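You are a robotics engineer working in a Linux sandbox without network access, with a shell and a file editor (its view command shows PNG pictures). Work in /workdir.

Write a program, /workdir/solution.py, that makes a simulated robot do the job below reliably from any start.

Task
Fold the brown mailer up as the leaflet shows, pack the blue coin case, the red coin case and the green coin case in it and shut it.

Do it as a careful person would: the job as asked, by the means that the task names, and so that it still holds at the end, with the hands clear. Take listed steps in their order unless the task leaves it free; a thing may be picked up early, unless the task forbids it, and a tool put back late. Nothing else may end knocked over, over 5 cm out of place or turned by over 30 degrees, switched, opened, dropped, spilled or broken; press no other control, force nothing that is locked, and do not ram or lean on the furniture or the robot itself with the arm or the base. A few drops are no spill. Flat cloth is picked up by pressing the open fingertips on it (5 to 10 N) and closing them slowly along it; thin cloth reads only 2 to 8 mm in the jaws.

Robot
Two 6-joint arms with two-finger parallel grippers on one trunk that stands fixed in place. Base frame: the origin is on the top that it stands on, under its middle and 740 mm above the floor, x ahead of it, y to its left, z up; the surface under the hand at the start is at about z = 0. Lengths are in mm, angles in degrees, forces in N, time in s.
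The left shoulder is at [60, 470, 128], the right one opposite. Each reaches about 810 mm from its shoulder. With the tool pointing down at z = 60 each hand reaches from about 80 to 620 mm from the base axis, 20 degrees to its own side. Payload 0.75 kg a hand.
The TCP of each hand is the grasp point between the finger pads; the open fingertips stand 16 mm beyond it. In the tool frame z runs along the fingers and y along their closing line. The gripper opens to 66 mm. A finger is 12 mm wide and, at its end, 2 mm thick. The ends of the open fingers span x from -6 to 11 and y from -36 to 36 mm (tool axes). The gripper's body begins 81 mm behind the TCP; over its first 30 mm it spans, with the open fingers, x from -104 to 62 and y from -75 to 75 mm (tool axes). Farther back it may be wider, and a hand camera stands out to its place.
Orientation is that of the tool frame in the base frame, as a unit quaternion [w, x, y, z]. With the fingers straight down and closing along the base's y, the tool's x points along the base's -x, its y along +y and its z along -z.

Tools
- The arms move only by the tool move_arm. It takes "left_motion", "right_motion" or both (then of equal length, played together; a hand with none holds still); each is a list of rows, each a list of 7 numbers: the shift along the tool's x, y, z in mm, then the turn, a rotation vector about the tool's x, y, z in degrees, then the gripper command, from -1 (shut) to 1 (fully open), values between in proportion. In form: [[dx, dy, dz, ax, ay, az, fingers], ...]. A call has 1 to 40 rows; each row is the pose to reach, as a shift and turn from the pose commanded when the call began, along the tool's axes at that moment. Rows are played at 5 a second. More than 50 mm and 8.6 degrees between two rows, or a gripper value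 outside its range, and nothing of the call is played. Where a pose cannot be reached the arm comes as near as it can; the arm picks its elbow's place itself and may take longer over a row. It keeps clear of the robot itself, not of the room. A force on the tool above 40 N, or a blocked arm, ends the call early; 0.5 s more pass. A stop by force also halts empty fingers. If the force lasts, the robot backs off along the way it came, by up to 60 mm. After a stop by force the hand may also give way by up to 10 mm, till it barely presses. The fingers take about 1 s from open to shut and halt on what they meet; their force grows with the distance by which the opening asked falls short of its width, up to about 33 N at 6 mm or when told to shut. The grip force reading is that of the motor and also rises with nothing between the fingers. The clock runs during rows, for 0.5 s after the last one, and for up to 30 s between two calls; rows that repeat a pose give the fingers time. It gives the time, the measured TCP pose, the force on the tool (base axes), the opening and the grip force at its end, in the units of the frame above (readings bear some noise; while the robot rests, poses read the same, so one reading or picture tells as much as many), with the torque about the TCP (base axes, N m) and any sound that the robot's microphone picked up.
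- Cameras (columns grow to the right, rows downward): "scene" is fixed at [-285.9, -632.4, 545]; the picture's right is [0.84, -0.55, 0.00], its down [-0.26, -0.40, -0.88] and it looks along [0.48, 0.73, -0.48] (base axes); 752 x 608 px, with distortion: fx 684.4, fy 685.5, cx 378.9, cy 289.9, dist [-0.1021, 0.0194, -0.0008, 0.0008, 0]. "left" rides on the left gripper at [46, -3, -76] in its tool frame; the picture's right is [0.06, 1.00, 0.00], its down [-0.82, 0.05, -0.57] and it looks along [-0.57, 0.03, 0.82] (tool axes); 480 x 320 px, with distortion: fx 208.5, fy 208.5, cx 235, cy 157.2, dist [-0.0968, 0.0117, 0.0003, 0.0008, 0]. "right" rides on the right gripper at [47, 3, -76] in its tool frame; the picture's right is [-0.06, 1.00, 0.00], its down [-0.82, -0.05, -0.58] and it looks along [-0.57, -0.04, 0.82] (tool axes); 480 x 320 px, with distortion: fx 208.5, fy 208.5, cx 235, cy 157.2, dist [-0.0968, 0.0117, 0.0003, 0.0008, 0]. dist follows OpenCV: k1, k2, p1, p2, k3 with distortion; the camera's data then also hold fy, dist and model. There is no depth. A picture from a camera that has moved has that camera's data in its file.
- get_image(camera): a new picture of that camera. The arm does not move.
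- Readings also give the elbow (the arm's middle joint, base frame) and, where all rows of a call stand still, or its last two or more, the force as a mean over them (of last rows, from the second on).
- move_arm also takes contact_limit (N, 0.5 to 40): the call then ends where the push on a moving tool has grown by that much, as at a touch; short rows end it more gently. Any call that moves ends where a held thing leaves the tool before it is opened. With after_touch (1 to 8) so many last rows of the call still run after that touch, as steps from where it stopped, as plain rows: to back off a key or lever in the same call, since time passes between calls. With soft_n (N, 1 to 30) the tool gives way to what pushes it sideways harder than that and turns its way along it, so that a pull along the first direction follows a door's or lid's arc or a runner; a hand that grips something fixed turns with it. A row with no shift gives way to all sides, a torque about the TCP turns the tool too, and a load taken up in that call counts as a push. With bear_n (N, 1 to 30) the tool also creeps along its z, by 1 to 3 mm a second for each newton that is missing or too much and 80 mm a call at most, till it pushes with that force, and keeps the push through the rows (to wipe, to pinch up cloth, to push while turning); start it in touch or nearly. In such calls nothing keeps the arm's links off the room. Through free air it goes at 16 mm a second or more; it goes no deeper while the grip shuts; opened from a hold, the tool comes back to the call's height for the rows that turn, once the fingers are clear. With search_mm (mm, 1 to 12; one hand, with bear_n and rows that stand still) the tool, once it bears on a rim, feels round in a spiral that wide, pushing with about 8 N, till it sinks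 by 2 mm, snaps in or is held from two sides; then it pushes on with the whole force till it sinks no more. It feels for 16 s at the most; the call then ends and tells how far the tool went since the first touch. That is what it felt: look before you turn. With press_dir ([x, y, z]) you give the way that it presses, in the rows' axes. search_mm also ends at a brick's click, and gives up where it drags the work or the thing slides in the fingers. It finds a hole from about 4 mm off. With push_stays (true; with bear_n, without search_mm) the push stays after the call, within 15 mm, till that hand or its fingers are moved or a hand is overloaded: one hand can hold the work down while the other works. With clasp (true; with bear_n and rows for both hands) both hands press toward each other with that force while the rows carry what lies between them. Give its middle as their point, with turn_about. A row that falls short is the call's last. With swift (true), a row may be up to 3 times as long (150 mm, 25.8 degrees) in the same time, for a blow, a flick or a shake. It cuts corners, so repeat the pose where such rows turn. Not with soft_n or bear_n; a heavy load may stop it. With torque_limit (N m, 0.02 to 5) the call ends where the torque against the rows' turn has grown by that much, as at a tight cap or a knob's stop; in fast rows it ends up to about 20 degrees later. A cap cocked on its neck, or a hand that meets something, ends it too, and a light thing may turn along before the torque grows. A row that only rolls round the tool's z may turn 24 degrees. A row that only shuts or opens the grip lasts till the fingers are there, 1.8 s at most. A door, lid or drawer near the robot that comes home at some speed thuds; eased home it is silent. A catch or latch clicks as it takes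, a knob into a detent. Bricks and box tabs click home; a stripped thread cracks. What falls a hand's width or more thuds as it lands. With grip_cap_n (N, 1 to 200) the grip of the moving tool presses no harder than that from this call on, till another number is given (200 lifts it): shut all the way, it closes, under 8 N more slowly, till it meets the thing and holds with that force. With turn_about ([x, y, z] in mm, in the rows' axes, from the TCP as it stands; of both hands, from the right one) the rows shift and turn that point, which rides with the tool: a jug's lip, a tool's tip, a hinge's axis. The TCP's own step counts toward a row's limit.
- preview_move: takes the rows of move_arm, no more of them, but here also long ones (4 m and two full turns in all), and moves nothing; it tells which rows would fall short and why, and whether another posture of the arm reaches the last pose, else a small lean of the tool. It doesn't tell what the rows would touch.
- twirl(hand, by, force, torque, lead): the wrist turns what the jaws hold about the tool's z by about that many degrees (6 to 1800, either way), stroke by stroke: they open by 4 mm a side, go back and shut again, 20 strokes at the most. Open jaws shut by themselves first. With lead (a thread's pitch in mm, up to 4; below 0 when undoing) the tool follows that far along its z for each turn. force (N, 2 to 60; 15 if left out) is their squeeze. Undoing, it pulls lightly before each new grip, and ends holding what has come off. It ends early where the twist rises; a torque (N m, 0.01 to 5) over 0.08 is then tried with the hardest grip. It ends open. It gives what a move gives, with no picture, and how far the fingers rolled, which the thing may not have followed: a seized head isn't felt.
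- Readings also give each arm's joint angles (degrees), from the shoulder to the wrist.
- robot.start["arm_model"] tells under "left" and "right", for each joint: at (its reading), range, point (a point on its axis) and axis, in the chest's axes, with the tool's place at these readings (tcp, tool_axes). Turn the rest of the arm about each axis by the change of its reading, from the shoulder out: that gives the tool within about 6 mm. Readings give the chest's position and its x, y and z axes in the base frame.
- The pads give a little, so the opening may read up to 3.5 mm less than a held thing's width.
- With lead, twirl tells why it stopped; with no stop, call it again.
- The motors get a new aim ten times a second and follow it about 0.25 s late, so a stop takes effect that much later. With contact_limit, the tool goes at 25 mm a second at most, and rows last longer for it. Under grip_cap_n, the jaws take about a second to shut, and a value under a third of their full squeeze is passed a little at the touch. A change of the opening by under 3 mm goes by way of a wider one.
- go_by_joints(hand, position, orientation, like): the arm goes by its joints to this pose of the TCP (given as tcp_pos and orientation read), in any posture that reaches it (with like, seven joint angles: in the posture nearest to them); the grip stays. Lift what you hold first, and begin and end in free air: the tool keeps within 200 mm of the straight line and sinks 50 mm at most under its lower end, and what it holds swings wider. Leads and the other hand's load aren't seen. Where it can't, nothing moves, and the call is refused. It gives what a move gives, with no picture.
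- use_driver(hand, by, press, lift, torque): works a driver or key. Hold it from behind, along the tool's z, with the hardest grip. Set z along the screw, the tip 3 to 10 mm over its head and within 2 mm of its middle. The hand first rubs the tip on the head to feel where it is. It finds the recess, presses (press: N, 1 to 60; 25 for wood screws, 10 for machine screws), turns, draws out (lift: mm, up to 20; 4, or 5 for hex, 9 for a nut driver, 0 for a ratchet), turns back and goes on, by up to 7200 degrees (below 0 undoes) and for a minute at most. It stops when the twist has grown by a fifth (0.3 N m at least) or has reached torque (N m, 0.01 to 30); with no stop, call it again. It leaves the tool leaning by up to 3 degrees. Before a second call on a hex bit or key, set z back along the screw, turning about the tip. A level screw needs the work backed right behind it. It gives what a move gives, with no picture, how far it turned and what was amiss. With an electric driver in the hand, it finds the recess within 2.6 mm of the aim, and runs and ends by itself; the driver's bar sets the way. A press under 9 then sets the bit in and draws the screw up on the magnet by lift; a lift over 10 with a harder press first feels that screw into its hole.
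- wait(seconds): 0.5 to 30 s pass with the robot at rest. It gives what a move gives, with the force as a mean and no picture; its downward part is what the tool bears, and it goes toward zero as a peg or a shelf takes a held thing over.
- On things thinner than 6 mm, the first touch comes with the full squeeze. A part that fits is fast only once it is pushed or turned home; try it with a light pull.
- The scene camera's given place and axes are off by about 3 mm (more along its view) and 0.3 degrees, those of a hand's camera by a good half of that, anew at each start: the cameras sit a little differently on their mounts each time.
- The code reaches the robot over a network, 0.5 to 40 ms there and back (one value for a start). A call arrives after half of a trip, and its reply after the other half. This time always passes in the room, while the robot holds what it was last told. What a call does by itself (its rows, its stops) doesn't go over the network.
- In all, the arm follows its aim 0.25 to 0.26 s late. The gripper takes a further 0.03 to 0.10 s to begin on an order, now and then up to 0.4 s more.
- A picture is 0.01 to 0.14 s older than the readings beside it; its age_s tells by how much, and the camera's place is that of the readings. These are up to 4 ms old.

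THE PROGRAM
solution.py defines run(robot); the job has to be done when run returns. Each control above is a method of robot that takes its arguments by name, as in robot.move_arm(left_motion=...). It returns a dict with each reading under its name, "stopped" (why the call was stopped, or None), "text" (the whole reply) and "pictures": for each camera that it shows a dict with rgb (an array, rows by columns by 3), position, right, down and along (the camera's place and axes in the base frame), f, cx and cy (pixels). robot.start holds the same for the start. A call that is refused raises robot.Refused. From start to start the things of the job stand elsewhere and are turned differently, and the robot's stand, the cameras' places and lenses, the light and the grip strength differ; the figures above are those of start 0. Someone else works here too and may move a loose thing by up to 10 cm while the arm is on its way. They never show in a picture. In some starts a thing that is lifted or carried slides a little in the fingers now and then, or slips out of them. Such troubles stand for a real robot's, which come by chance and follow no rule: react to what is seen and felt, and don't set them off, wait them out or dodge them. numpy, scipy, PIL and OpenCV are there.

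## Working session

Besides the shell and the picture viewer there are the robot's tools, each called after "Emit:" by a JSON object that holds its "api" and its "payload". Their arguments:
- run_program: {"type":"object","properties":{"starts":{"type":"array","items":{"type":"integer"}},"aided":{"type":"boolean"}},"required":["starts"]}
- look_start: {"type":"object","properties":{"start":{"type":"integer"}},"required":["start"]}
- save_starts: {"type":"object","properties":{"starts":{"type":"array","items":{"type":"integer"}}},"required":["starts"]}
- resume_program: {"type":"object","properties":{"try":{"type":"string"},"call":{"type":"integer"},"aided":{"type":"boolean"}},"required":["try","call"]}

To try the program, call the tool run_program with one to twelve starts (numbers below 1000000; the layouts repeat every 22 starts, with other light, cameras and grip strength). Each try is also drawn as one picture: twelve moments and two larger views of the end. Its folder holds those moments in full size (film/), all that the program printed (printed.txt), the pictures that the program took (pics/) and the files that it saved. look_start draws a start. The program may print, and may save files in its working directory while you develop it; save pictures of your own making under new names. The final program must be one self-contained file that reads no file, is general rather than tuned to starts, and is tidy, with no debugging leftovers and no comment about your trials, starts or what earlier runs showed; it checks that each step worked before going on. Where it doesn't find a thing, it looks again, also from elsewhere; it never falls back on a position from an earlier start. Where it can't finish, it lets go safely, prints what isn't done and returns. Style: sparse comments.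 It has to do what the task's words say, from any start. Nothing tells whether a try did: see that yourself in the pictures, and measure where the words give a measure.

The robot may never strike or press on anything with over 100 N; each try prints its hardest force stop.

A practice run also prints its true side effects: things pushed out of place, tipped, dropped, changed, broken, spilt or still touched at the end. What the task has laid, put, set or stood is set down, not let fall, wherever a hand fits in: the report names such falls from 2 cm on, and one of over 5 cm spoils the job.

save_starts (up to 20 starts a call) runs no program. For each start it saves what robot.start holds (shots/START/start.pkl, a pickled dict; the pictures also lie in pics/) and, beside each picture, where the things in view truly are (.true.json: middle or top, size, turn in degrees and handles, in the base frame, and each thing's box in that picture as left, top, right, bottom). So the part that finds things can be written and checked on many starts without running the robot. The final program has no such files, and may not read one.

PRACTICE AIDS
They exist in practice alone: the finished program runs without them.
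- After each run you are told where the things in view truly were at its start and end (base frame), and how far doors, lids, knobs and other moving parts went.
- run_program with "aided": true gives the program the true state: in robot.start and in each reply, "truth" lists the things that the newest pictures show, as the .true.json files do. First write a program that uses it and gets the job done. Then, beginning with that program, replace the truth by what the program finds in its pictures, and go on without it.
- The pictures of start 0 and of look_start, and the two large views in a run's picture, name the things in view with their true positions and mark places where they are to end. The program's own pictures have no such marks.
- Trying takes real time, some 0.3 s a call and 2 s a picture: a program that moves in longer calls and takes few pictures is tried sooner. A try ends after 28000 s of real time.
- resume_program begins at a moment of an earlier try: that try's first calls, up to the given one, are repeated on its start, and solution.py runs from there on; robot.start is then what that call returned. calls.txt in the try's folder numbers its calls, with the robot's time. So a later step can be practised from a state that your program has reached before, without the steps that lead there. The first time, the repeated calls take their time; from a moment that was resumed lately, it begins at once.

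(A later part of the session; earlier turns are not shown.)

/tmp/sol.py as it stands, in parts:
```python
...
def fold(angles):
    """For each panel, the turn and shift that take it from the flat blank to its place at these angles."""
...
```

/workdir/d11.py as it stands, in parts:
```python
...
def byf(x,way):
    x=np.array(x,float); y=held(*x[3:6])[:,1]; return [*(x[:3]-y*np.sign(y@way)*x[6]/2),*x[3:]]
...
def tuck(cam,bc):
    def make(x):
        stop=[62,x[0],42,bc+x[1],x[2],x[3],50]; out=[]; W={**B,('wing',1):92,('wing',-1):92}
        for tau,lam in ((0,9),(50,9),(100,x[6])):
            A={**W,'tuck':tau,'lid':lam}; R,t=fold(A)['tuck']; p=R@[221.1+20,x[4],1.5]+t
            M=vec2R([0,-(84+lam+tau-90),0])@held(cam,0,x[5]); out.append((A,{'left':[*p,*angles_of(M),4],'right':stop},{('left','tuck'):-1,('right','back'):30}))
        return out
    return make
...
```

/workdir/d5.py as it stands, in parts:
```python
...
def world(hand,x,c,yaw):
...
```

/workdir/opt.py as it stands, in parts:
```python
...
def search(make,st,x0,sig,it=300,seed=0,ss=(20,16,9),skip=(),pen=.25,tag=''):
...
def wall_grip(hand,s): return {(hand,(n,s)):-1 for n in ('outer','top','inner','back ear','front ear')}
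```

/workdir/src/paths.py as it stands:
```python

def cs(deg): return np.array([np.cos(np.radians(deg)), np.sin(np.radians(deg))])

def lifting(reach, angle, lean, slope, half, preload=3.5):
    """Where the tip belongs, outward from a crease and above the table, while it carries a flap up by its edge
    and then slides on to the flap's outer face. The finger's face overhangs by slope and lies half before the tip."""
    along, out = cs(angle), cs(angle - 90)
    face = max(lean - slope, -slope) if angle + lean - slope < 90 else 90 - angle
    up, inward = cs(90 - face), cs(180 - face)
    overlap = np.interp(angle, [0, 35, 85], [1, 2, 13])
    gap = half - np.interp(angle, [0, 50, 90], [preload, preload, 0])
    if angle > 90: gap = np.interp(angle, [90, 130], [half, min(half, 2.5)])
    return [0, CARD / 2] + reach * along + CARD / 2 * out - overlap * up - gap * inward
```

View /workdir/runs/047_start7/film.png

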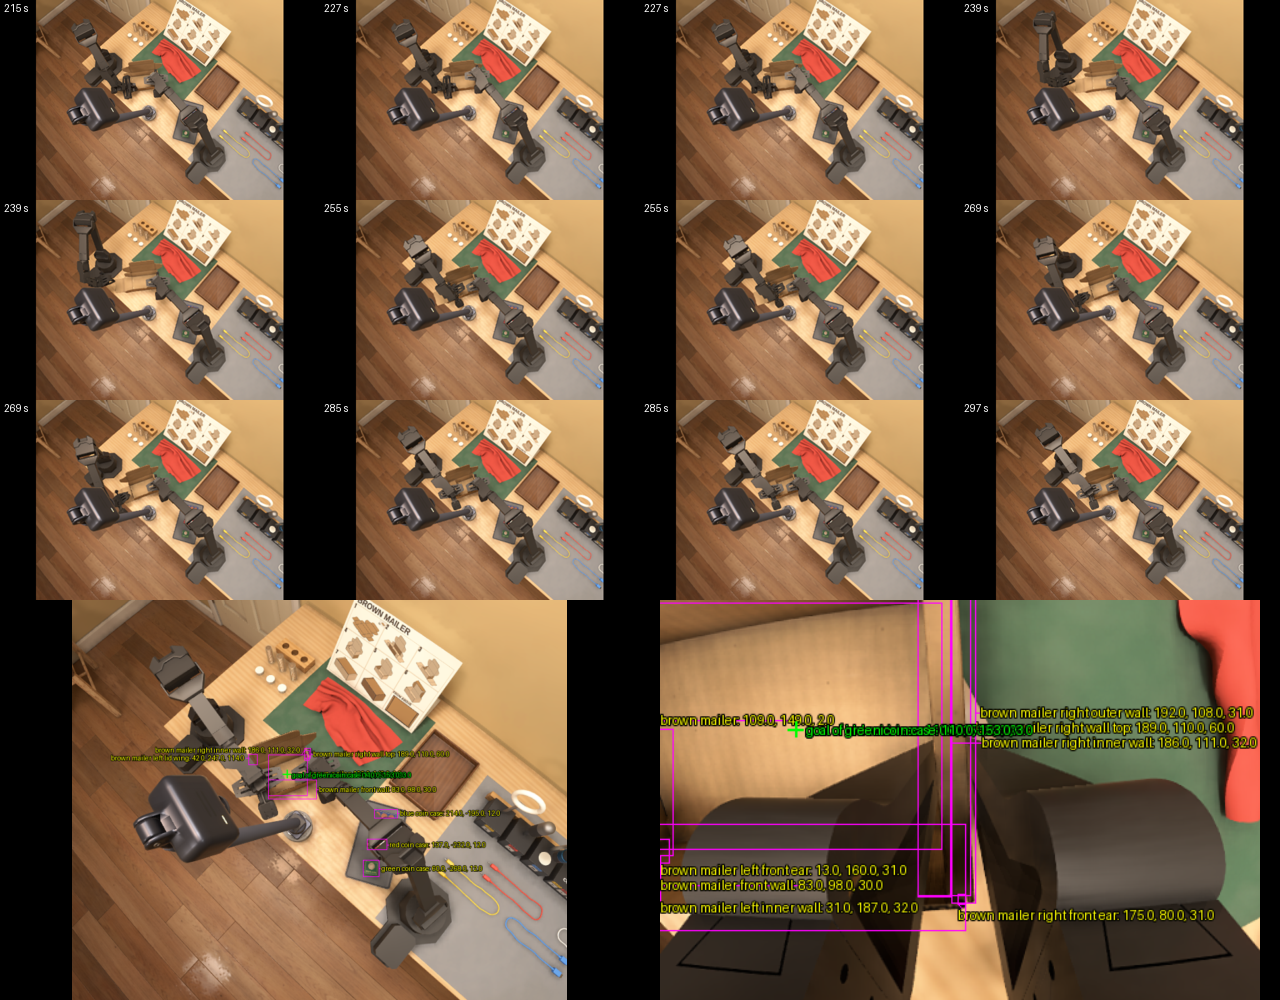

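```bash
cd /workdir && ls shots/7 shots/7/pics; python3 - <<'E'
import json,glob
for f in glob.glob('shots/7/**/*scene*.true.json',recursive=True):
    d=json.load(open(f)); d=d if isinstance(d,list) else d.get('things',d)
    for t in d: print({k:v for k,v in t.items()})
E
cat des3.py d5.py | head -120
```

```text
shots/7:
pics
start.pkl

shots/7/pics:
000_left.json
000_left.png
000_left.true.json
000_right.json
000_right.png
000_right.true.json
000_scene.json
000_scene.png
000_scene.true.json
{'name': 'brown mailer', 'centre': [127.0, 150.0, 2.0], 'size': [186.0, 111.0, 3.0], 'yaw': -85.0, 'tilt': 0, 'foot_top_z': [0.0, 3.0], 'box': [288, 223, 380, 304]}
{'name': 'blue coin case', 'centre': [214.0, -195.0, 12.0], 'size': [84.0, 46.0, 16.0], 'yaw': 118.0, 'tilt': 0, 'foot_top_z': [4.0, 20.0], 'box': [452, 318, 494, 347]}
{'name': 'brown mailer inside', 'top': [131.0, 151.0, 3.0], 'size': [142.0, 84.0], 'yaw': -85.0}
{'name': 'red coin case', 'centre': [137.0, -232.0, 12.0], 'size': [60.0, 44.0, 16.0], 'yaw': 110.0, 'tilt': 0, 'foot_top_z': [4.0, 20.0], 'box': [447, 355, 480, 384]}
{'name': 'green coin case', 'centre': [60.0, -268.0, 12.0], 'size': [44.0, 44.0, 16.0], 'yaw': 121.0, 'tilt': 0, 'foot_top_z': [4.0, 20.0], 'box': [442, 395, 466, 420]}
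{'name': 'brown mailer right lid wing', 'centre': [305.0, 63.0, 2.0], 'handles': [[318.0, 45.0, 2.0]], 'moves': 'turns', 'axis': [-1.0, -0.09, -0.01], 'pivot': [300.0, 84.0, 2.0], 'now': -0.0, 'shut_open': [90.0, 0.0], 'box': [391, 213, 428, 246]}
{'name': 'brown mailer right back ear', 'centre': [221.0, 44.0, 2.0], 'handles': [[219.0, 25.0, 2.0]], 'moves': 'turns', 'axis': [-1.0, -0.09, 0.0], 'pivot': [221.0, 69.0, 2.0], 'now': -0.0, 'shut_open': [90.0, 0.0], 'box': [380, 248, 406, 277]}
{'name': 'brown tray', 'centre': [460.0, -230.0, 15.0], 'size': [205.0, 270.0, 30.0], 'yaw': -90.0, 'tilt': 0, 'foot_top_z': [0.0, 30.0], 'box': [480, 195, 594, 336]}
{'name': 'brown mailer right wall top', 'centre': [142.0, -4.0, 2.0], 'moves': 'turns', 'axis': [-1.0, -0.09, 0.0], 'pivot': [142.0, 0.0, 2.0], 'now': -0.0, 'shut_open': [90.0, 0.0], 'box': [372, 282, 402, 319]}
{'name': 'brown mailer right outer wall', 'centre': [139.0, 28.0, 2.0], 'moves': 'turns', 'axis': [-1.0, -0.09, 0.0], 'pivot': [136.0, 57.0, 2.0], 'now': 0.0, 'shut_open': [90.0, 0.0], 'box': [351, 267, 401, 320]}
{'name': 'brown mailer right inner wall', 'centre': [145.0, -35.0, 2.0], 'handles': [[147.0, -56.0, 2.0]], 'moves': 'turns', 'axis': [-1.0, -0.09, 0.0], 'pivot': [142.0, -7.0, 2.0], 'now': -0.0, 'shut_open': [90.0, 0.0], 'box': [374, 283, 421, 333]}
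{'name': 'brown mailer lid', 'centre': [294.0, 166.0, 2.0], 'moves': 'turns', 'axis': [0.09, -1.0, 0.0], 'pivot': [240.0, 161.0, 2.0], 'now': 0.4, 'shut_open': [90.0, 0.0], 'box': [336, 175, 418, 245]}
{'name': 'brown mailer back wall', 'centre': [212.0, 158.0, 2.0], 'moves': 'turns', 'axis': [0.09, -1.0, 0.0], 'pivot': [183.0, 156.0, 2.0], 'now': 0.2, 'shut_open': [90.0, 0.0], 'box': [319, 205, 394, 266]}
{'name': 'red cloth', 'centre': [432.0, 130.0, 10.0], 'corners': [[385.0, 322.0, 1.0], [360.0, -60.0, 4.0], [503.0, -63.0, 1.0], [478.0, 325.0, 2.0]], 'top_z': 34.0, 'own_corners': [[385.0, 322.0, 1.0], [374.0, -63.0, 1.0], [503.0, -63.0, 1.0], [478.0, 325.0, 2.0]], 'lies_open': 0.41, 'box': [361, 123, 505, 249]}
{'name': 'brown mailer tuck flap', 'centre': [373.0, 173.0, 3.0], 'handles': [[391.0, 175.0, 3.0]], 'moves': 'turns', 'axis': [0.09, -1.0, 0.0], 'pivot': [348.0, 171.0, 3.0], 'now': 0.1, 'shut_open': [90.0, 0.0], 'box': [365, 169, 417, 210]}
{'name': 'grey goods tray', 'centre': [137.0, -232.0, 6.0], 'size': [150.0, 270.0, 12.0], 'yaw': 115.0, 'tilt': 0, 'foot_top_z': [0.0, 12.0], 'box': [414, 303, 509, 441]}
from geo import *
exec(open('src/paths.py').read())
from des2 import H, sheet
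def nm(n): return n if isinstance(n,str) else n[0]+'RL'[n[1]>0]
def seg(a,b,n=14): return a+(b-a)*np.linspace(0,1,n)[:,None]
def arm_world(hand,x,c,yaw):
    p,R,g=H(x); B=rz(yaw); p=B@p+[*c,0]; R=B@R
    q=ik(hand,p-R@TIP,R)
    if q is None: return None
    pts=chain(hand,q)[0]
    return dict(p=p,R=R,g=g,q=q,links=np.vstack([seg(pts[1],pts[2]),seg(pts[2],pts[3])]),D=np.linalg.norm(pts[3]-SHOULDER[hand]),rad=np.linalg.norm((pts[3]-SHOULDER[hand])[:2]),
        pts=np.vstack([h[2] for h in hulls(g).values()])@R.T+p)
def clear(A,hands,c,yaw,touch={},F=None):
    F=F or fold(A); o={}; W={}
    for h,x in hands.items():
        w=W[h]=arm_world(h,x,c,yaw); k=h[0].upper()
        if w is None: o[k+':reach']=-50; continue
        o[k+':reach']=(604-w['D'])*1.0; o[k+':near']=(w['rad']-135)*.6
        o[k+':lim']=min((w['q']-LIMITS[:,0]).min(),(LIMITS[:,1]-w['q']).min())*2
        P=w['pts']; r=np.hypot(P[:,0],P[:,1])
        o[k+':pole']=min((r-np.where(P[:,2]<70,52,23)).min(),np.hypot(*w['links'][:,:2].T).min()-23-32)
        for hh,S in SHOULDER.items():
            r=np.hypot(*(P[:,:2]-S[:2]).T); o[k+':base'+hh[0]]=np.where(P[:,2]<200,r-np.where(P[:,2]<40,125,105),99).min()
        o[k+':table']=to_table(*H(x))[0]
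        T=np.array([[415,y,z] for y in (363,394,425,456) for z in (20,50,70,84)]); o[k+':tubes']=dist(T,w['p'],w['R'],w['g'])[0]-14
        T=np.array([[350,y,7] for y in (363,394,425)]); o[k+':caps']=dist(T,w['p'],w['R'],w['g'])[0]-18
        p,R,g=H(x)
        for n,(Q,t) in F.items():
            X=CL[n]@Q.T+t
            if X[:,2].max()<4: continue
            d,part=dist(X,p,R,g,above=touch.get((h,n),0))
            if (h,n) in touch and part.startswith('f'): d+=10
            if d<60: o[f'{k}:{nm(n)}/{part}']=d-1.5
    for n,(Q,t) in F.items():
        X=(CL[n]@Q.T+t)@rz(yaw).T+[*c,0]; X=X[X[:,2]>20]
        if len(X): o['card:'+nm(n)+'/base']=np.hypot(*(X[:,:2]-[60,470]).T).min()-105; o['card:'+nm(n)+'/pole']=np.hypot(*X[:,:2].T).min()-45
    if len(W)==2 and all(W.values()):
        d,k=hand_hand(H(hands['left']),H(hands['right'])); o['hands/'+k]=d
        a,b=W['left'],W['right']
        o['links']=min(dist(a['links'],b['p'],b['R'],b['g'])[0]-32,dist(b['links'],a['p'],a['R'],a['g'])[0]-32,np.linalg.norm(a['links'][:,None]-b['links'],axis=2).min()-64)
    return o
def show(tag,o,n=5,lim=40): print(tag,' '.join(f'{k}={v:.0f}' for k,v in sorted(o.items(),key=lambda t:t[1])[:n] if v<lim))
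def optimise(make,x0,sig,c,yaw,it=150,cap=30,seed=0,lo=None,hi=None):
    rng=np.random.default_rng(seed); x0=np.array(x0,float); sig=np.array(sig,float)
    def sc(x):
        v=np.array([min(v,cap) for A,hands,touch in make(x) for v in clear(A,hands,c,yaw,touch).values()])
        return -np.log(np.exp(-v[v<cap]/5).sum()+1e-9)*5-.3*(((x-x0)/(sig+1e-9))**2).mean()
    x=x0; b=sc(x)
    for i in range(it):
        y=x+sig*rng.normal(size=len(x))*(rng.random(len(x))<.45)*(1-.75*i/it)
        if lo is not None: y=np.clip(y,lo,hi)
        s=sc(y)
        if s>b: x,b=y,s
    print('best',x.round(),round(b,1))
    for A,hands,touch in make(x): show('  '+str({nm(k):round(v) for k,v in A.items()}),clear(A,hands,c,yaw,touch))
    return x
from d4 import *
import json,glob
TR=[];CS=[]
for n in range(20):
    seen={}
    for f in glob.glob(f'shots/{n}/**/*.true.json',recursive=True):
        d=json.load(open(f)); d=d if isinstance(d,list) else d.get('things',d)
        for t in d: seen[t['name']]=t
    if 'red coin case' not in seen: continue
    r=seen['red coin case']; B=rz(r['yaw']+5)[:2,:2]
    TR+=[B@[a,b]+r['centre'][:2] for a in np.linspace(-75,75,9) for b in (-135,135)]+[B@[a,b]+r['centre'][:2] for a in (-75,75) for b in np.linspace(-135,135,15)]
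TR=np.array(TR); TR=TR[TR[:,1]>-120]
def by_finger(x,sv):
    y=held(*x[3:6])[:,1]; return [*(x[:3]-y*np.sign(y[1]*sv)*x[6]/2),*x[3:]]
def flapA(T,A): 
    a=min(T,90); b=(T-a)/2
    return {**A,('outer',1):a,('top',1):b,('inner',1):b}
def roll(T,u0,lu,lv,gap,finger,A,r=38,cam=0):
    A=flapA(T,A); R,t=fold(A)['inner',1]; p=R@[u0,158.2+r,0]+t
    return A,by_finger(np.array([*p,cam,lu,lv,gap],float),finger)
def frames(u0=-12,lu=-15,hold=HOLD,cam=0):
    out=[]; A=dict(BASE)
    for e in (-8,45,90,130,162):
        A={**BASE,('back ear',1):e}; l=[np.interp(e,[0,90,162],x) for x in ([11,-22,-38],[50,38,15],[-10,-10,-10])]
        out.append((A,[*ear_tip('back ear',e,38,30,5+8*(e<0),A),l[2],l[0],l[1],0],{('back ear',1):30}))
    for e in (-8,45,90,130,162):
        A={**BASE,('back ear',1):92,('front ear',1):e}; l=[np.interp(e,[0,90,162],x) for x in ([-10,-8,4],[30,30,30],[-10,-10,-5])]
        out.append((A,[*ear_tip('front ear',e,38,30,5+8*(e<0),A),l[2],l[0],l[1],0],{('front ear',1):30}))
    A={**BASE,('back ear',1):92,('front ear',1):92}; tc={('inner',1):60,('outer',1):60,('top',1):60}
    out.append((A,by_finger(np.array([u0,222,6,cam,lu,45,60.]),1),tc))
    for T,lv,gap,f in ((10,45,60,1),(45,36,50,1),(90,30,30,1),(130,30,28,1),(168,32,28,1),(168,0,0,-1),(180,0,52,-1),(225,0,40,-1),(270,0,10,-1)):
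        out.append((*roll(T,u0,lu,lv,gap,f,A,cam=cam),tc))
    return [(A,{'work':x,'hold':hold},t) for A,x,t in out]
def mir(x,s): return [x[0],s*x[1],x[2],s*x[3],x[4],s*x[5],x[6]]
def mirA(A,s): return {(k if isinstance(k,str) else (k[0],k[1]*s)):v for k,v in A.items()}
def world(hand,x,c,yaw):
    o={}; w=arm_world(hand,x,c,yaw); k=hand[0].upper()
    if w is None: return {k+':reach':-50},None
    o[k+':reach']=(604-w['D']); o[k+':near']=(w['rad']-135)*.6
    o[k+':lim']=min((w['q']-LIMITS[:,0]).min(),(LIMITS[:,1]-w['q']).min())*2
    P=w['pts']; r=np.hypot(P[:,0],P[:,1])
    o[k+':pole']=min((r-np.where(P[:,2]<70,52,23)).min(),np.hypot(*w['links'][:,:2].T).min()-23-32)
    for hh,S in SHOULDER.items():
        r=np.hypot(*(P[:,:2]-S[:2]).T); o[k+':base'+hh[0]]=np.where(P[:,2]<200,r-np.where(P[:,2]<40,125,105),99).min()
    T=np.array([[415,y,z] for y in (363,394,425,456) for z in (20,50,70,84)]); o[k+':tubes']=dist(T,w['p'],w['R'],w['g'])[0]-14
    o[k+':tray']=dist(np.c_[TR,np.full(len(TR),12)],w['p'],w['R'],w['g'])[0]+8 if w['p'][1]<120 else 99
    return o,w
def card(A,c,yaw):
    o={}; X=np.vstack([(CL[n]@Q.T+t)[::3] for n,(Q,t) in fold(A).items()])@rz(yaw).T+[*c,0]
    up=X[X[:,2]>20]; lo=X[X[:,2]<20]
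    o['card/base']=np.hypot(*(up[:,:2]-[60,470]).T).min()-105; o['card/pole']=np.hypot(*up[:,:2].T).min()-50
    o['card/tray']=np.linalg.norm(lo[lo[:,1]<np.sort(lo[:,1])[60]][:,None,:2]-TR,axis=2).min()+5-60*(lo[:,1].min()<-15)
    o['card/cloth']=385-lo[:,0].max(); o['card/caps']=np.hypot(*(lo[:,:2]-[350,375]).T).min()-25
    o['card/edge']=(rz(yaw)@np.array([[-55,-55,55,55],[-93,93,93,-93],[0]*4]))[0].min()+c[0]+66+25
    return o
def station(worker,s,fr,c,yaw):
    holder='left' if worker=='right' else 'right'; o={}
    def add(d,i):
        for k,v in d.items():
            if v<o.get(k,(99,))[0]: o[k]=(v,i)
    oh,wh=world(holder,mir(fr[0][1]['hold'],s),c,yaw); add(oh,-1)
    for i in (0,11,12,13): add(card({**mirA(fr[i][0],s)},c,yaw),i)
    add(card({**BASE,('outer',1):7,('outer',-1):7},c,yaw),-2) if s==FIRST else 0
    if wh is None or min(v for v,_ in o.values())<0: return o
```

```bash
cd /workdir && cat > d12.py <<'E'
from opt import *
import json,glob
for n in range(20):
    seen={}
    for f in glob.glob(f'shots/{n}/**/*.true.json',recursive=True):
        d=json.load(open(f)); d=d if isinstance(d,list) else d.get('things',d)
        for t in d: seen[t['name']]=t
    for c in ('blue','red','green'):
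        t=seen.get(c+' coin case')
        if not t: print(n,c,'hidden'); continue
        p=t['centre']; az=np.degrees(np.arctan2(p[1]+470,p[0]-60)); out=[]
        for k in range(4 if c=='green' else 2):
            cam=t['yaw']+k*(90 if c=='green' else 180); cam=(cam-az)%360-360+az
            l=-15*np.array([np.cos(np.radians(cam)),np.sin(np.radians(cam))])
            o,w=world('right',[0,0,7,cam,*l,66],p[:2],0)
            o={k:v for k,v in o.items() if 'tray' not in k}
            k_,v=min(o.items(),key=lambda t:t[1]); out.append(f'{cam-az:.0f}:{k_[2:]}={v:.0f}')
        print(n,c,p[:2],t['yaw'],'D %.0f'%np.hypot(p[0]-60,p[1]+470),' '.join(out))
E
python3 d12.py
```

```text
0 blue [59.0, -206.0] -114.0 D 264 -204:pole=54 -24:baser=-3
0 red [135.0, -245.0] -122.0 D 237 -194:baser=94 -14:baser=-25
0 green [211.0, -283.0] -111.0 D 240 -162:lim=96 -72:baser=49 -342:baser=-26 -252:baser=65
1 blue [169.0, -271.0] 46.0 D 227 -15:baser=-36 -195:baser=84
1 red [111.0, -208.0] 38.0 D 267 -41:baser=19 -221:basel=99
1 green [54.0, -146.0] 49.0 D 324 -42:pole=55 -312:pole=83 -222:pole=30 -132:pole=-10
2 blue [60.0, -152.0] -82.0 D 318 -172:pole=-14 -352:lim=18
2 red [145.0, -145.0] -90.0 D 336 -165:pole=60 -345:lim=39
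2 green [230.0, -137.0] -79.0 D 374 -142:lim=94 -52:basel=99 -322:basel=99 -232:lim=97
3 blue [20.0, -146.0] -98.0 D 326 -195:pole=-19 -15:lim=41
3 red [104.0, -162.0] -106.0 D 311 -188:pole=60 -8:lim=18
3 green [187.0, -178.0] -95.0 D 318 -161:basel=99 -71:pole=89 -341:baser=52 -251:basel=99
4 blue [146.0, -70.0] -160.0 D 409 -238:pole=73 -58:pole=31
4 red [171.0, -151.0] -168.0 D 338 -239:basel=99 -59:pole=98
4 green [197.0, -232.0] -157.0 D 275 -217:basel=99 -127:basel=99 -37:baser=19 -307:baser=53
5 blue [68.0, -147.0] -85.0 D 323 -174:pole=-20 -354:lim=12
5 red [153.0, -144.0] -93.0 D 339 -167:pole=75 -347:lim=33
5 green [238.0, -141.0] -82.0 D 374 -144:lim=94 -54:basel=99 -324:basel=99 -234:lim=97
6 blue [63.0, -183.0] -89.0 D 287 -178:pole=11 -358:lim=-4
6 red [148.0, -186.0] -97.0 D 297 -170:pole=86 -350:lim=26
6 green [233.0, -189.0] -86.0 D 330 -144:basel=99 -54:lim=97 -324:baser=71 -234:basel=99
7 blue [214.0, -195.0] 118.0 D 315 -303:near=92 -123:basel=99
7 red [137.0, -232.0] 110.0 D 250 -322:baser=-2 -142:pole=92
7 green [60.0, -268.0] 121.0 D 202 -329:baser=-57 -239:baser=37 -149:baser=55 -59:baser=-2
8 blue [147.0, -106.0] -176.0 D 374 -253:pole=97 -73:pole=31
8 red [148.0, -191.0] 176.0 D 293 -256:basel=99 -76:near=90
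8 green [149.0, -276.0] -173.0 D 213 -238:baser=48 -148:baser=65 -58:baser=9 -328:baser=-46
9 blue [59.0, -151.0] -88.0 D 319 -178:pole=-20 -358:lim=-4
9 red [144.0, -153.0] -96.0 D 328 -171:pole=74 -351:lim=20
9 green [229.0, -154.0] -85.0 D 358 -147:lim=98 -57:basel=99 -327:lim=92 -237:basel=99
10 blue [221.0, -246.0] 7.0 D 276 -47:baser=40 -227:basel=99
10 red [215.0, -161.0] -1.0 D 346 -64:pole=94 -244:basel=99
10 green [209.0, -76.0] 10.0 D 421 -59:pole=42 -329:lim=80 -239:lim=84 -149:lim=78
11 blue [196.0, -172.0] 132.0 D 328 -293:basel=99 -113:pole=86
11 red [129.0, -225.0] 124.0 D 255 -310:baser=28 -130:pole=85
11 green [63.0, -278.0] 135.0 D 192 -314:baser=-29 -224:baser=36 -134:baser=34 -44:baser=-33
12 blue [56.0, -153.0] -89.0 D 317 -180:pole=-19 -360:lim=-9
12 red hidden
12 green [226.0, -160.0] -86.0 D 352 -148:basel=99 -58:basel=99 -328:baser=88 -238:basel=99
13 blue [211.0, -319.0] 55.0 D 214 -350:baser=-45 -170:baser=72
13 red [144.0, -266.0] 47.0 D 221 -21:baser=-47 -201:baser=76
13 green [78.0, -213.0] 58.0 D 258 -28:baser=-8 -298:baser=55 -208:pole=94 -118:pole=59
14 blue [213.0, -137.0] 98.0 D 366 -327:lim=90 -147:lim=96
14 red [128.0, -144.0] 90.0 D 333 -348:lim=30 -168:pole=43
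14 green [44.0, -151.0] 101.0 D 319 -352:lim=18 -262:pole=48 -172:pole=-16 -82:pole=48
15 blue [59.0, -228.0] -98.0 D 242 -188:pole=50 -8:baser=-16
15 red [142.0, -244.0] -106.0 D 240 -176:lim=97 -356:baser=-15
15 green [226.0, -259.0] -95.0 D 268 -147:basel=99 -57:baser=58 -327:baser=8 -237:basel=99
16 blue [196.0, -314.0] 24.0 D 207 -25:baser=-60 -205:baser=62
16 red [166.0, -235.0] 16.0 D 258 -50:baser=31 -230:lim=97
16 green [135.0, -155.0] 27.0 D 324 -50:pole=88 -320:baser=71 -230:pole=98 -140:pole=26
17 blue [247.0, -248.0] 97.0 D 290 -313:baser=53 -133:basel=99
17 red [162.0, -253.0] 89.0 D 240 -336:baser=-28 -156:baser=95
17 green [78.0, -258.0] 100.0 D 213 -345:baser=-50 -255:baser=36 -165:baser=70 -75:baser=26
18 blue [149.0, -64.0] -153.0 D 416 -231:pole=70 -51:pole=34
18 red [183.0, -141.0] -161.0 D 351 -231:basel=99 -51:basel=99
18 green [218.0, -219.0] -150.0 D 297 -208:basel=99 -118:basel=99 -28:baser=31 -298:near=84
19 blue [205.0, -269.0] 69.0 D 248 -345:baser=-16 -165:basel=99
19 red [127.0, -235.0] 61.0 D 244 -13:baser=-17 -193:lim=98
19 green [50.0, -200.0] 72.0 D 270 -20:baser=3 -290:near=73 -200:pole=30 -110:pole=79
```

View /workdir/shots/7/pics/000_right.png

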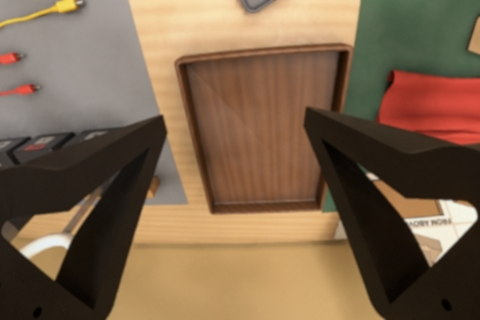

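```bash
cd /workdir && (time python3 d11.py w) > /tmp/w.txt 2>&1 & cd /workdir && (time python3 d11.py t) > /tmp/t.txt 2>&1; wait; cat /tmp/w.txt /tmp/t.txt
```

```text
wing 1 cam 90 score 5.5 station [243. 142.   7.] [-14. -19.  13.  -1.   0.  59.  66.  67.  -0.   1.   0.] 
      R:front/f-1=15@0 L:tuck/f-1=18@5 L:lid/g1=18@4 L:wingL/f1=22@5 L:tuck/g1=22@4 L:lid/f1=24@5 R:wingR/cam=26@2 R:lid/cam=26@2 L:wingL/f-1=28@3
wing 1 cam -90 score 5.6 station [222. 154.   3.] [ -3. -24.  17.   1.   0.  49.  57.  76.  -4.  -1.   0.] 
      R:front/f-1=18@0 L:lid/g-1=22@5 R:lid/cam=23@2 R:wingR/cam=23@2 L:wingL/f-1=24@5 L:wingL/f1=27@3 L:table=29@5 L:tuck/g-1=30@5 R:tuck/cam=30@2
wing -1 cam 90 score -2.3 station [176. 147.  -1.] [-13. -31.  16.   0.  -0.  52.  59.  67.  -3.  -1.   0.] 
      L:wingL/cam=4@2 L:front/f1=5@0 R:lid/g-1=12@5 R:tuck/g-1=20@5 R:wingR/f1=21@5 R:pitch=25@0 R:wingR/f-1=30@3 R:tuck/f1=33@4
wing -1 cam -90 score -2.1 station [213. 151.  16.] [-14. -30.  14.   2.   1.  56.  54.  53.  -3.   0.   1.] 
      L:wingL/cam=4@2 L:front/f1=5@0 R:tuck/f-1=10@5 R:wingR/f-1=22@5 R:lid/f-1=23@5 R:wingR/f1=26@3 R:tuck/g-1=33@3

real	0m27.072s
user	0m26.834s
sys	0m0.039s
tuck 90 stop 0 score 0.8 station [194. 188. -29.] [-19.  -4.  60. -22.   2.   4.   3.] 
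      R:lid/f-1=12@2 L:front/rail=16@2 R:wingR/f1=17@2 R:back/f1=19@0 L:lid/f-1=21@2 R:table=25@0 R:outerR/g1=26@0 L:topR/big=27@2 L:innerR/big=27@2
tuck 90 stop 180 score 1.7 station [208. 163. -29.] [-14.  -4.  46. -15.   3.   4.   3.] 
      R:lid/f-1=9@2 L:front/rail=15@2 R:wingR/f-1=20@2 R:back/f-1=20@0 R:table=21@0 L:lid/f-1=22@2 R:tuck/cam=25@2 R:back earR/g-1=25@0 L:topR/big=27@2
tuck -90 stop 0 score -7.0 station [108. 103.  24.] [-19.  12.  45. -45.   2.  12.   7.] 
      R:lid/f-1=7@2 L:front/rail=8@2 R:tuck/big=10@0 L:roll=11@0 R:wingR/g1=11@2 R:back earR/f1=13@0 R:lim=14@0 L:lim=14@0 R:table=15@0
tuck -90 stop 180 score -13.5 station [129. 109.  19.] [-14.   5.  36. -31.   1.   9.   9.] 
      L:lim=-7@0 L:roll=-5@0 R:wingR/cam=2@2 R:lid/f1=4@0 L:front/rail=5@2 R:reach=5@0 R:lim=11@0 R:tuck/cam=16@2 L:topL/big=16@2
close 0 score 1.2 station [187. 131. -18.] [-15.  -1.  43. -16.   0.   0. -12. -53.   5.] 
      R:lid/f1=8@3 L:front/f-1=10@4 R:back/f-1=19@0 L:lid/f1=20@3 R:wingR/f-1=20@0 card/tray=21@0 R:back earR/g-1=24@0 L:lid/f-1=25@1 R:table=26@0
close 90 score 0.7 station [186. 147. -17.] [-16.  -3.  42. -20.   0. -12.  -6. -52.  -1.] 
      R:lid/f1=8@3 L:front/f-1=9@4 L:lid/f1=17@3 R:wingR/f-1=17@0 R:back/f-1=19@0 R:back earR/g-1=20@0 L:lid/f-1=23@0 R:outerR/g-1=23@0 R:table=24@0
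close 180 score 0.7 station [193. 132. -11.] [-18.  -4.  42. -21.   1.   1. -11. -53.   1.] 
      R:lid/f1=9@3 L:front/f1=9@4 R:wingR/f-1=15@0 L:lid/f-1=18@3 R:back/f-1=18@0 R:back earR/g-1=19@0 R:outerR/g-1=20@0 R:table=22@0 R:topR/f-1=25@0

real	0m32.884s
user	0m32.594s
sys	0m0.062s
```

```bash
cd /workdir && cat > d13.py <<'E'
from d11 import *
def wingf(s,x,hold,other,touch):
    worker,holder=('left','right') if s>0 else ('right','left'); out=[]
    for w,r,off,gap,lam in ((0,65,12,0,9),(0,40,5,0,12),(45,40,4,30,20),(90,40,1,60,14),(125,40,0,42,9),(160,39,0,16,9)):
        A={**B,'lid':lam,('wing',s):w,('wing',-s):other}; R,t=fold(A)['wing',s]; p=R@[113.4+54,s*(82+r),-off]+t
        lu,lv=[np.interp(w,[0,90,160],x[i:i+3]) for i in (0,3)]
        out.append((A,{worker:byf([*p,-s*90,lu,s*lv,gap],[-1,0,0]),holder:hold},{(worker,('wing',s)):45,(worker,'lid'):60*(w>100),**touch}))
    return out
def left(x): return wingf(1,x,[x[6],-89.9,28,0,x[7],0,10],0,wall_grip('right',-1))
def right(x): return wingf(-1,x,[-57.5,x[6],30,-90,-3,x[7],4],92,{('left','front'):-1})
def both_(x):
    return left(x[:8])+right(x[8:])
def corner(x):
    stop=[62,x[0],42,180+x[1],x[2],x[3],50]; out=[]; W={**B,('wing',1):92,('wing',-1):92}
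    for k,(tau,lam,lu) in enumerate(((55,12,25),(90,25,10),(102,50,-12),(104,70,-30),(95,82,-33))):
        A={**W,'tuck':tau,'lid':lam}; R,t=fold(A)['tuck']; p=R@[221.1+26,x[4],-1]+t
        out.append((A,{'left':byf([*p,90,lu,x[5],50],[-1,0,0]),'right':stop},{('left','tuck'):30,('right','back'):30,('left','lid'):40}))
    return out
if __name__=='__main__':
    ss=(10,8,6)
    if sys.argv[1]=='w':
        search(both_,(205,150,0),[16,0,0,52,58,68,-10,-22,16,0,0,52,58,66,45,20],[4,2,1,6,6,6,4,4,4,2,1,6,6,6,8,8],it=220,tag='wings',ss=ss)
    else:
        search(lambda x: tuck(90,180)(np.r_[x[:6],3])+corner(x[:6]),(205,155,-20),[-15,0,45,-18,0,4],[6,6,6,6,6,6],it=250,tag='tuck+close',ss=ss)
E
python3 d13.py w > /tmp/w.txt 2>&1 & cd /workdir && python3 d13.py t > /tmp/t.txt 2>&1; wait; cat /tmp/w.txt /tmp/t.txt
```

```text
wings score -12.7 station [225. 148.  -1.] [ 17.   2.   0.  51.  57.  66.  -9. -22.  15.   1.   0.  56.  60.  66.  53.   5.] 
      L:wingL/rail=-10@9 R:front/g-1=10@0 L:lid/g-1=11@5 R:lid/g-1=12@11 L:topL/f-1=17@6 L:innerL/f-1=17@6 L:tuck/g-1=19@5 R:tuck/g-1=20@11 L:tubes=20@0
tuck+close score 1.6 station [191. 157. -32.] [-13.  -3.  48. -13.  -2.   4.] 
      L:front/f-1=10@7 R:lid/f-1=10@6 L:front/rail=16@2 R:table=17@0 hands/cam=19@3 L:lid/f-1=21@2 R:back/f-1=22@0 R:wingR/f-1=23@2 L:tuck/f-1=23@3
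```

```bash
cd /workdir && cat > d14.py <<'E'
from d13 import *
def left(x): return wingf(1,x,[x[6],-89.9,28,0,x[7],0,10],0,wall_grip('right',-1))
def right(x): return wingf(-1,x,[x[6],89.9,min(x[8],38),0,x[7],0,10],92,wall_grip('left',1))
ss=(10,8,6)
if sys.argv[1]=='a': search(lambda x:left(x[:8])+right(x[8:]),(205,150,0),[16,0,0,52,58,68,-10,-22,16,0,0,52,58,66,-12,-38,36],[4,2,1,6,6,6,4,4,4,2,1,6,6,6,6,8,2],it=250,tag='wings',ss=ss)
else: search(right,(205,150,0),[16,0,0,52,58,66,-12,-38,36],[4,2,1,6,6,6,6,8,2],it=350,tag='wings',ss=ss)
E
python3 d14.py a > /tmp/w.txt 2>&1 & cd /workdir && python3 d14.py b > /tmp/t.txt 2>&1; wait; cat /tmp/w.txt /tmp/t.txt
```

```text
wings score 1.4 station [226. 125.   2.] [ 16.   0.  -0.  52.  58.  71. -13. -20.  17.   0.   1.  58.  60.  73.  -8. -36.  38.] 
      L:front/f-1=11@6 L:wingL/cam=14@7 R:front/f-1=15@0 L:lid/g-1=17@5 R:lid/g-1=18@11 L:wingL/f-1=21@5 R:wingR/f1=22@11 card/tray=22@0 L:tuck/g-1=25@5
wings score 5.7 station [238. 157.  11.] [ 16.   0.  -0.  52.  59.  76.  -7. -36.  38.] 
      L:front/f-1=12@0 L:wingL/cam=14@1 R:lid/g-1=22@5 R:wingR/f1=25@5 R:wingR/f-1=27@3 R:table=28@5
```

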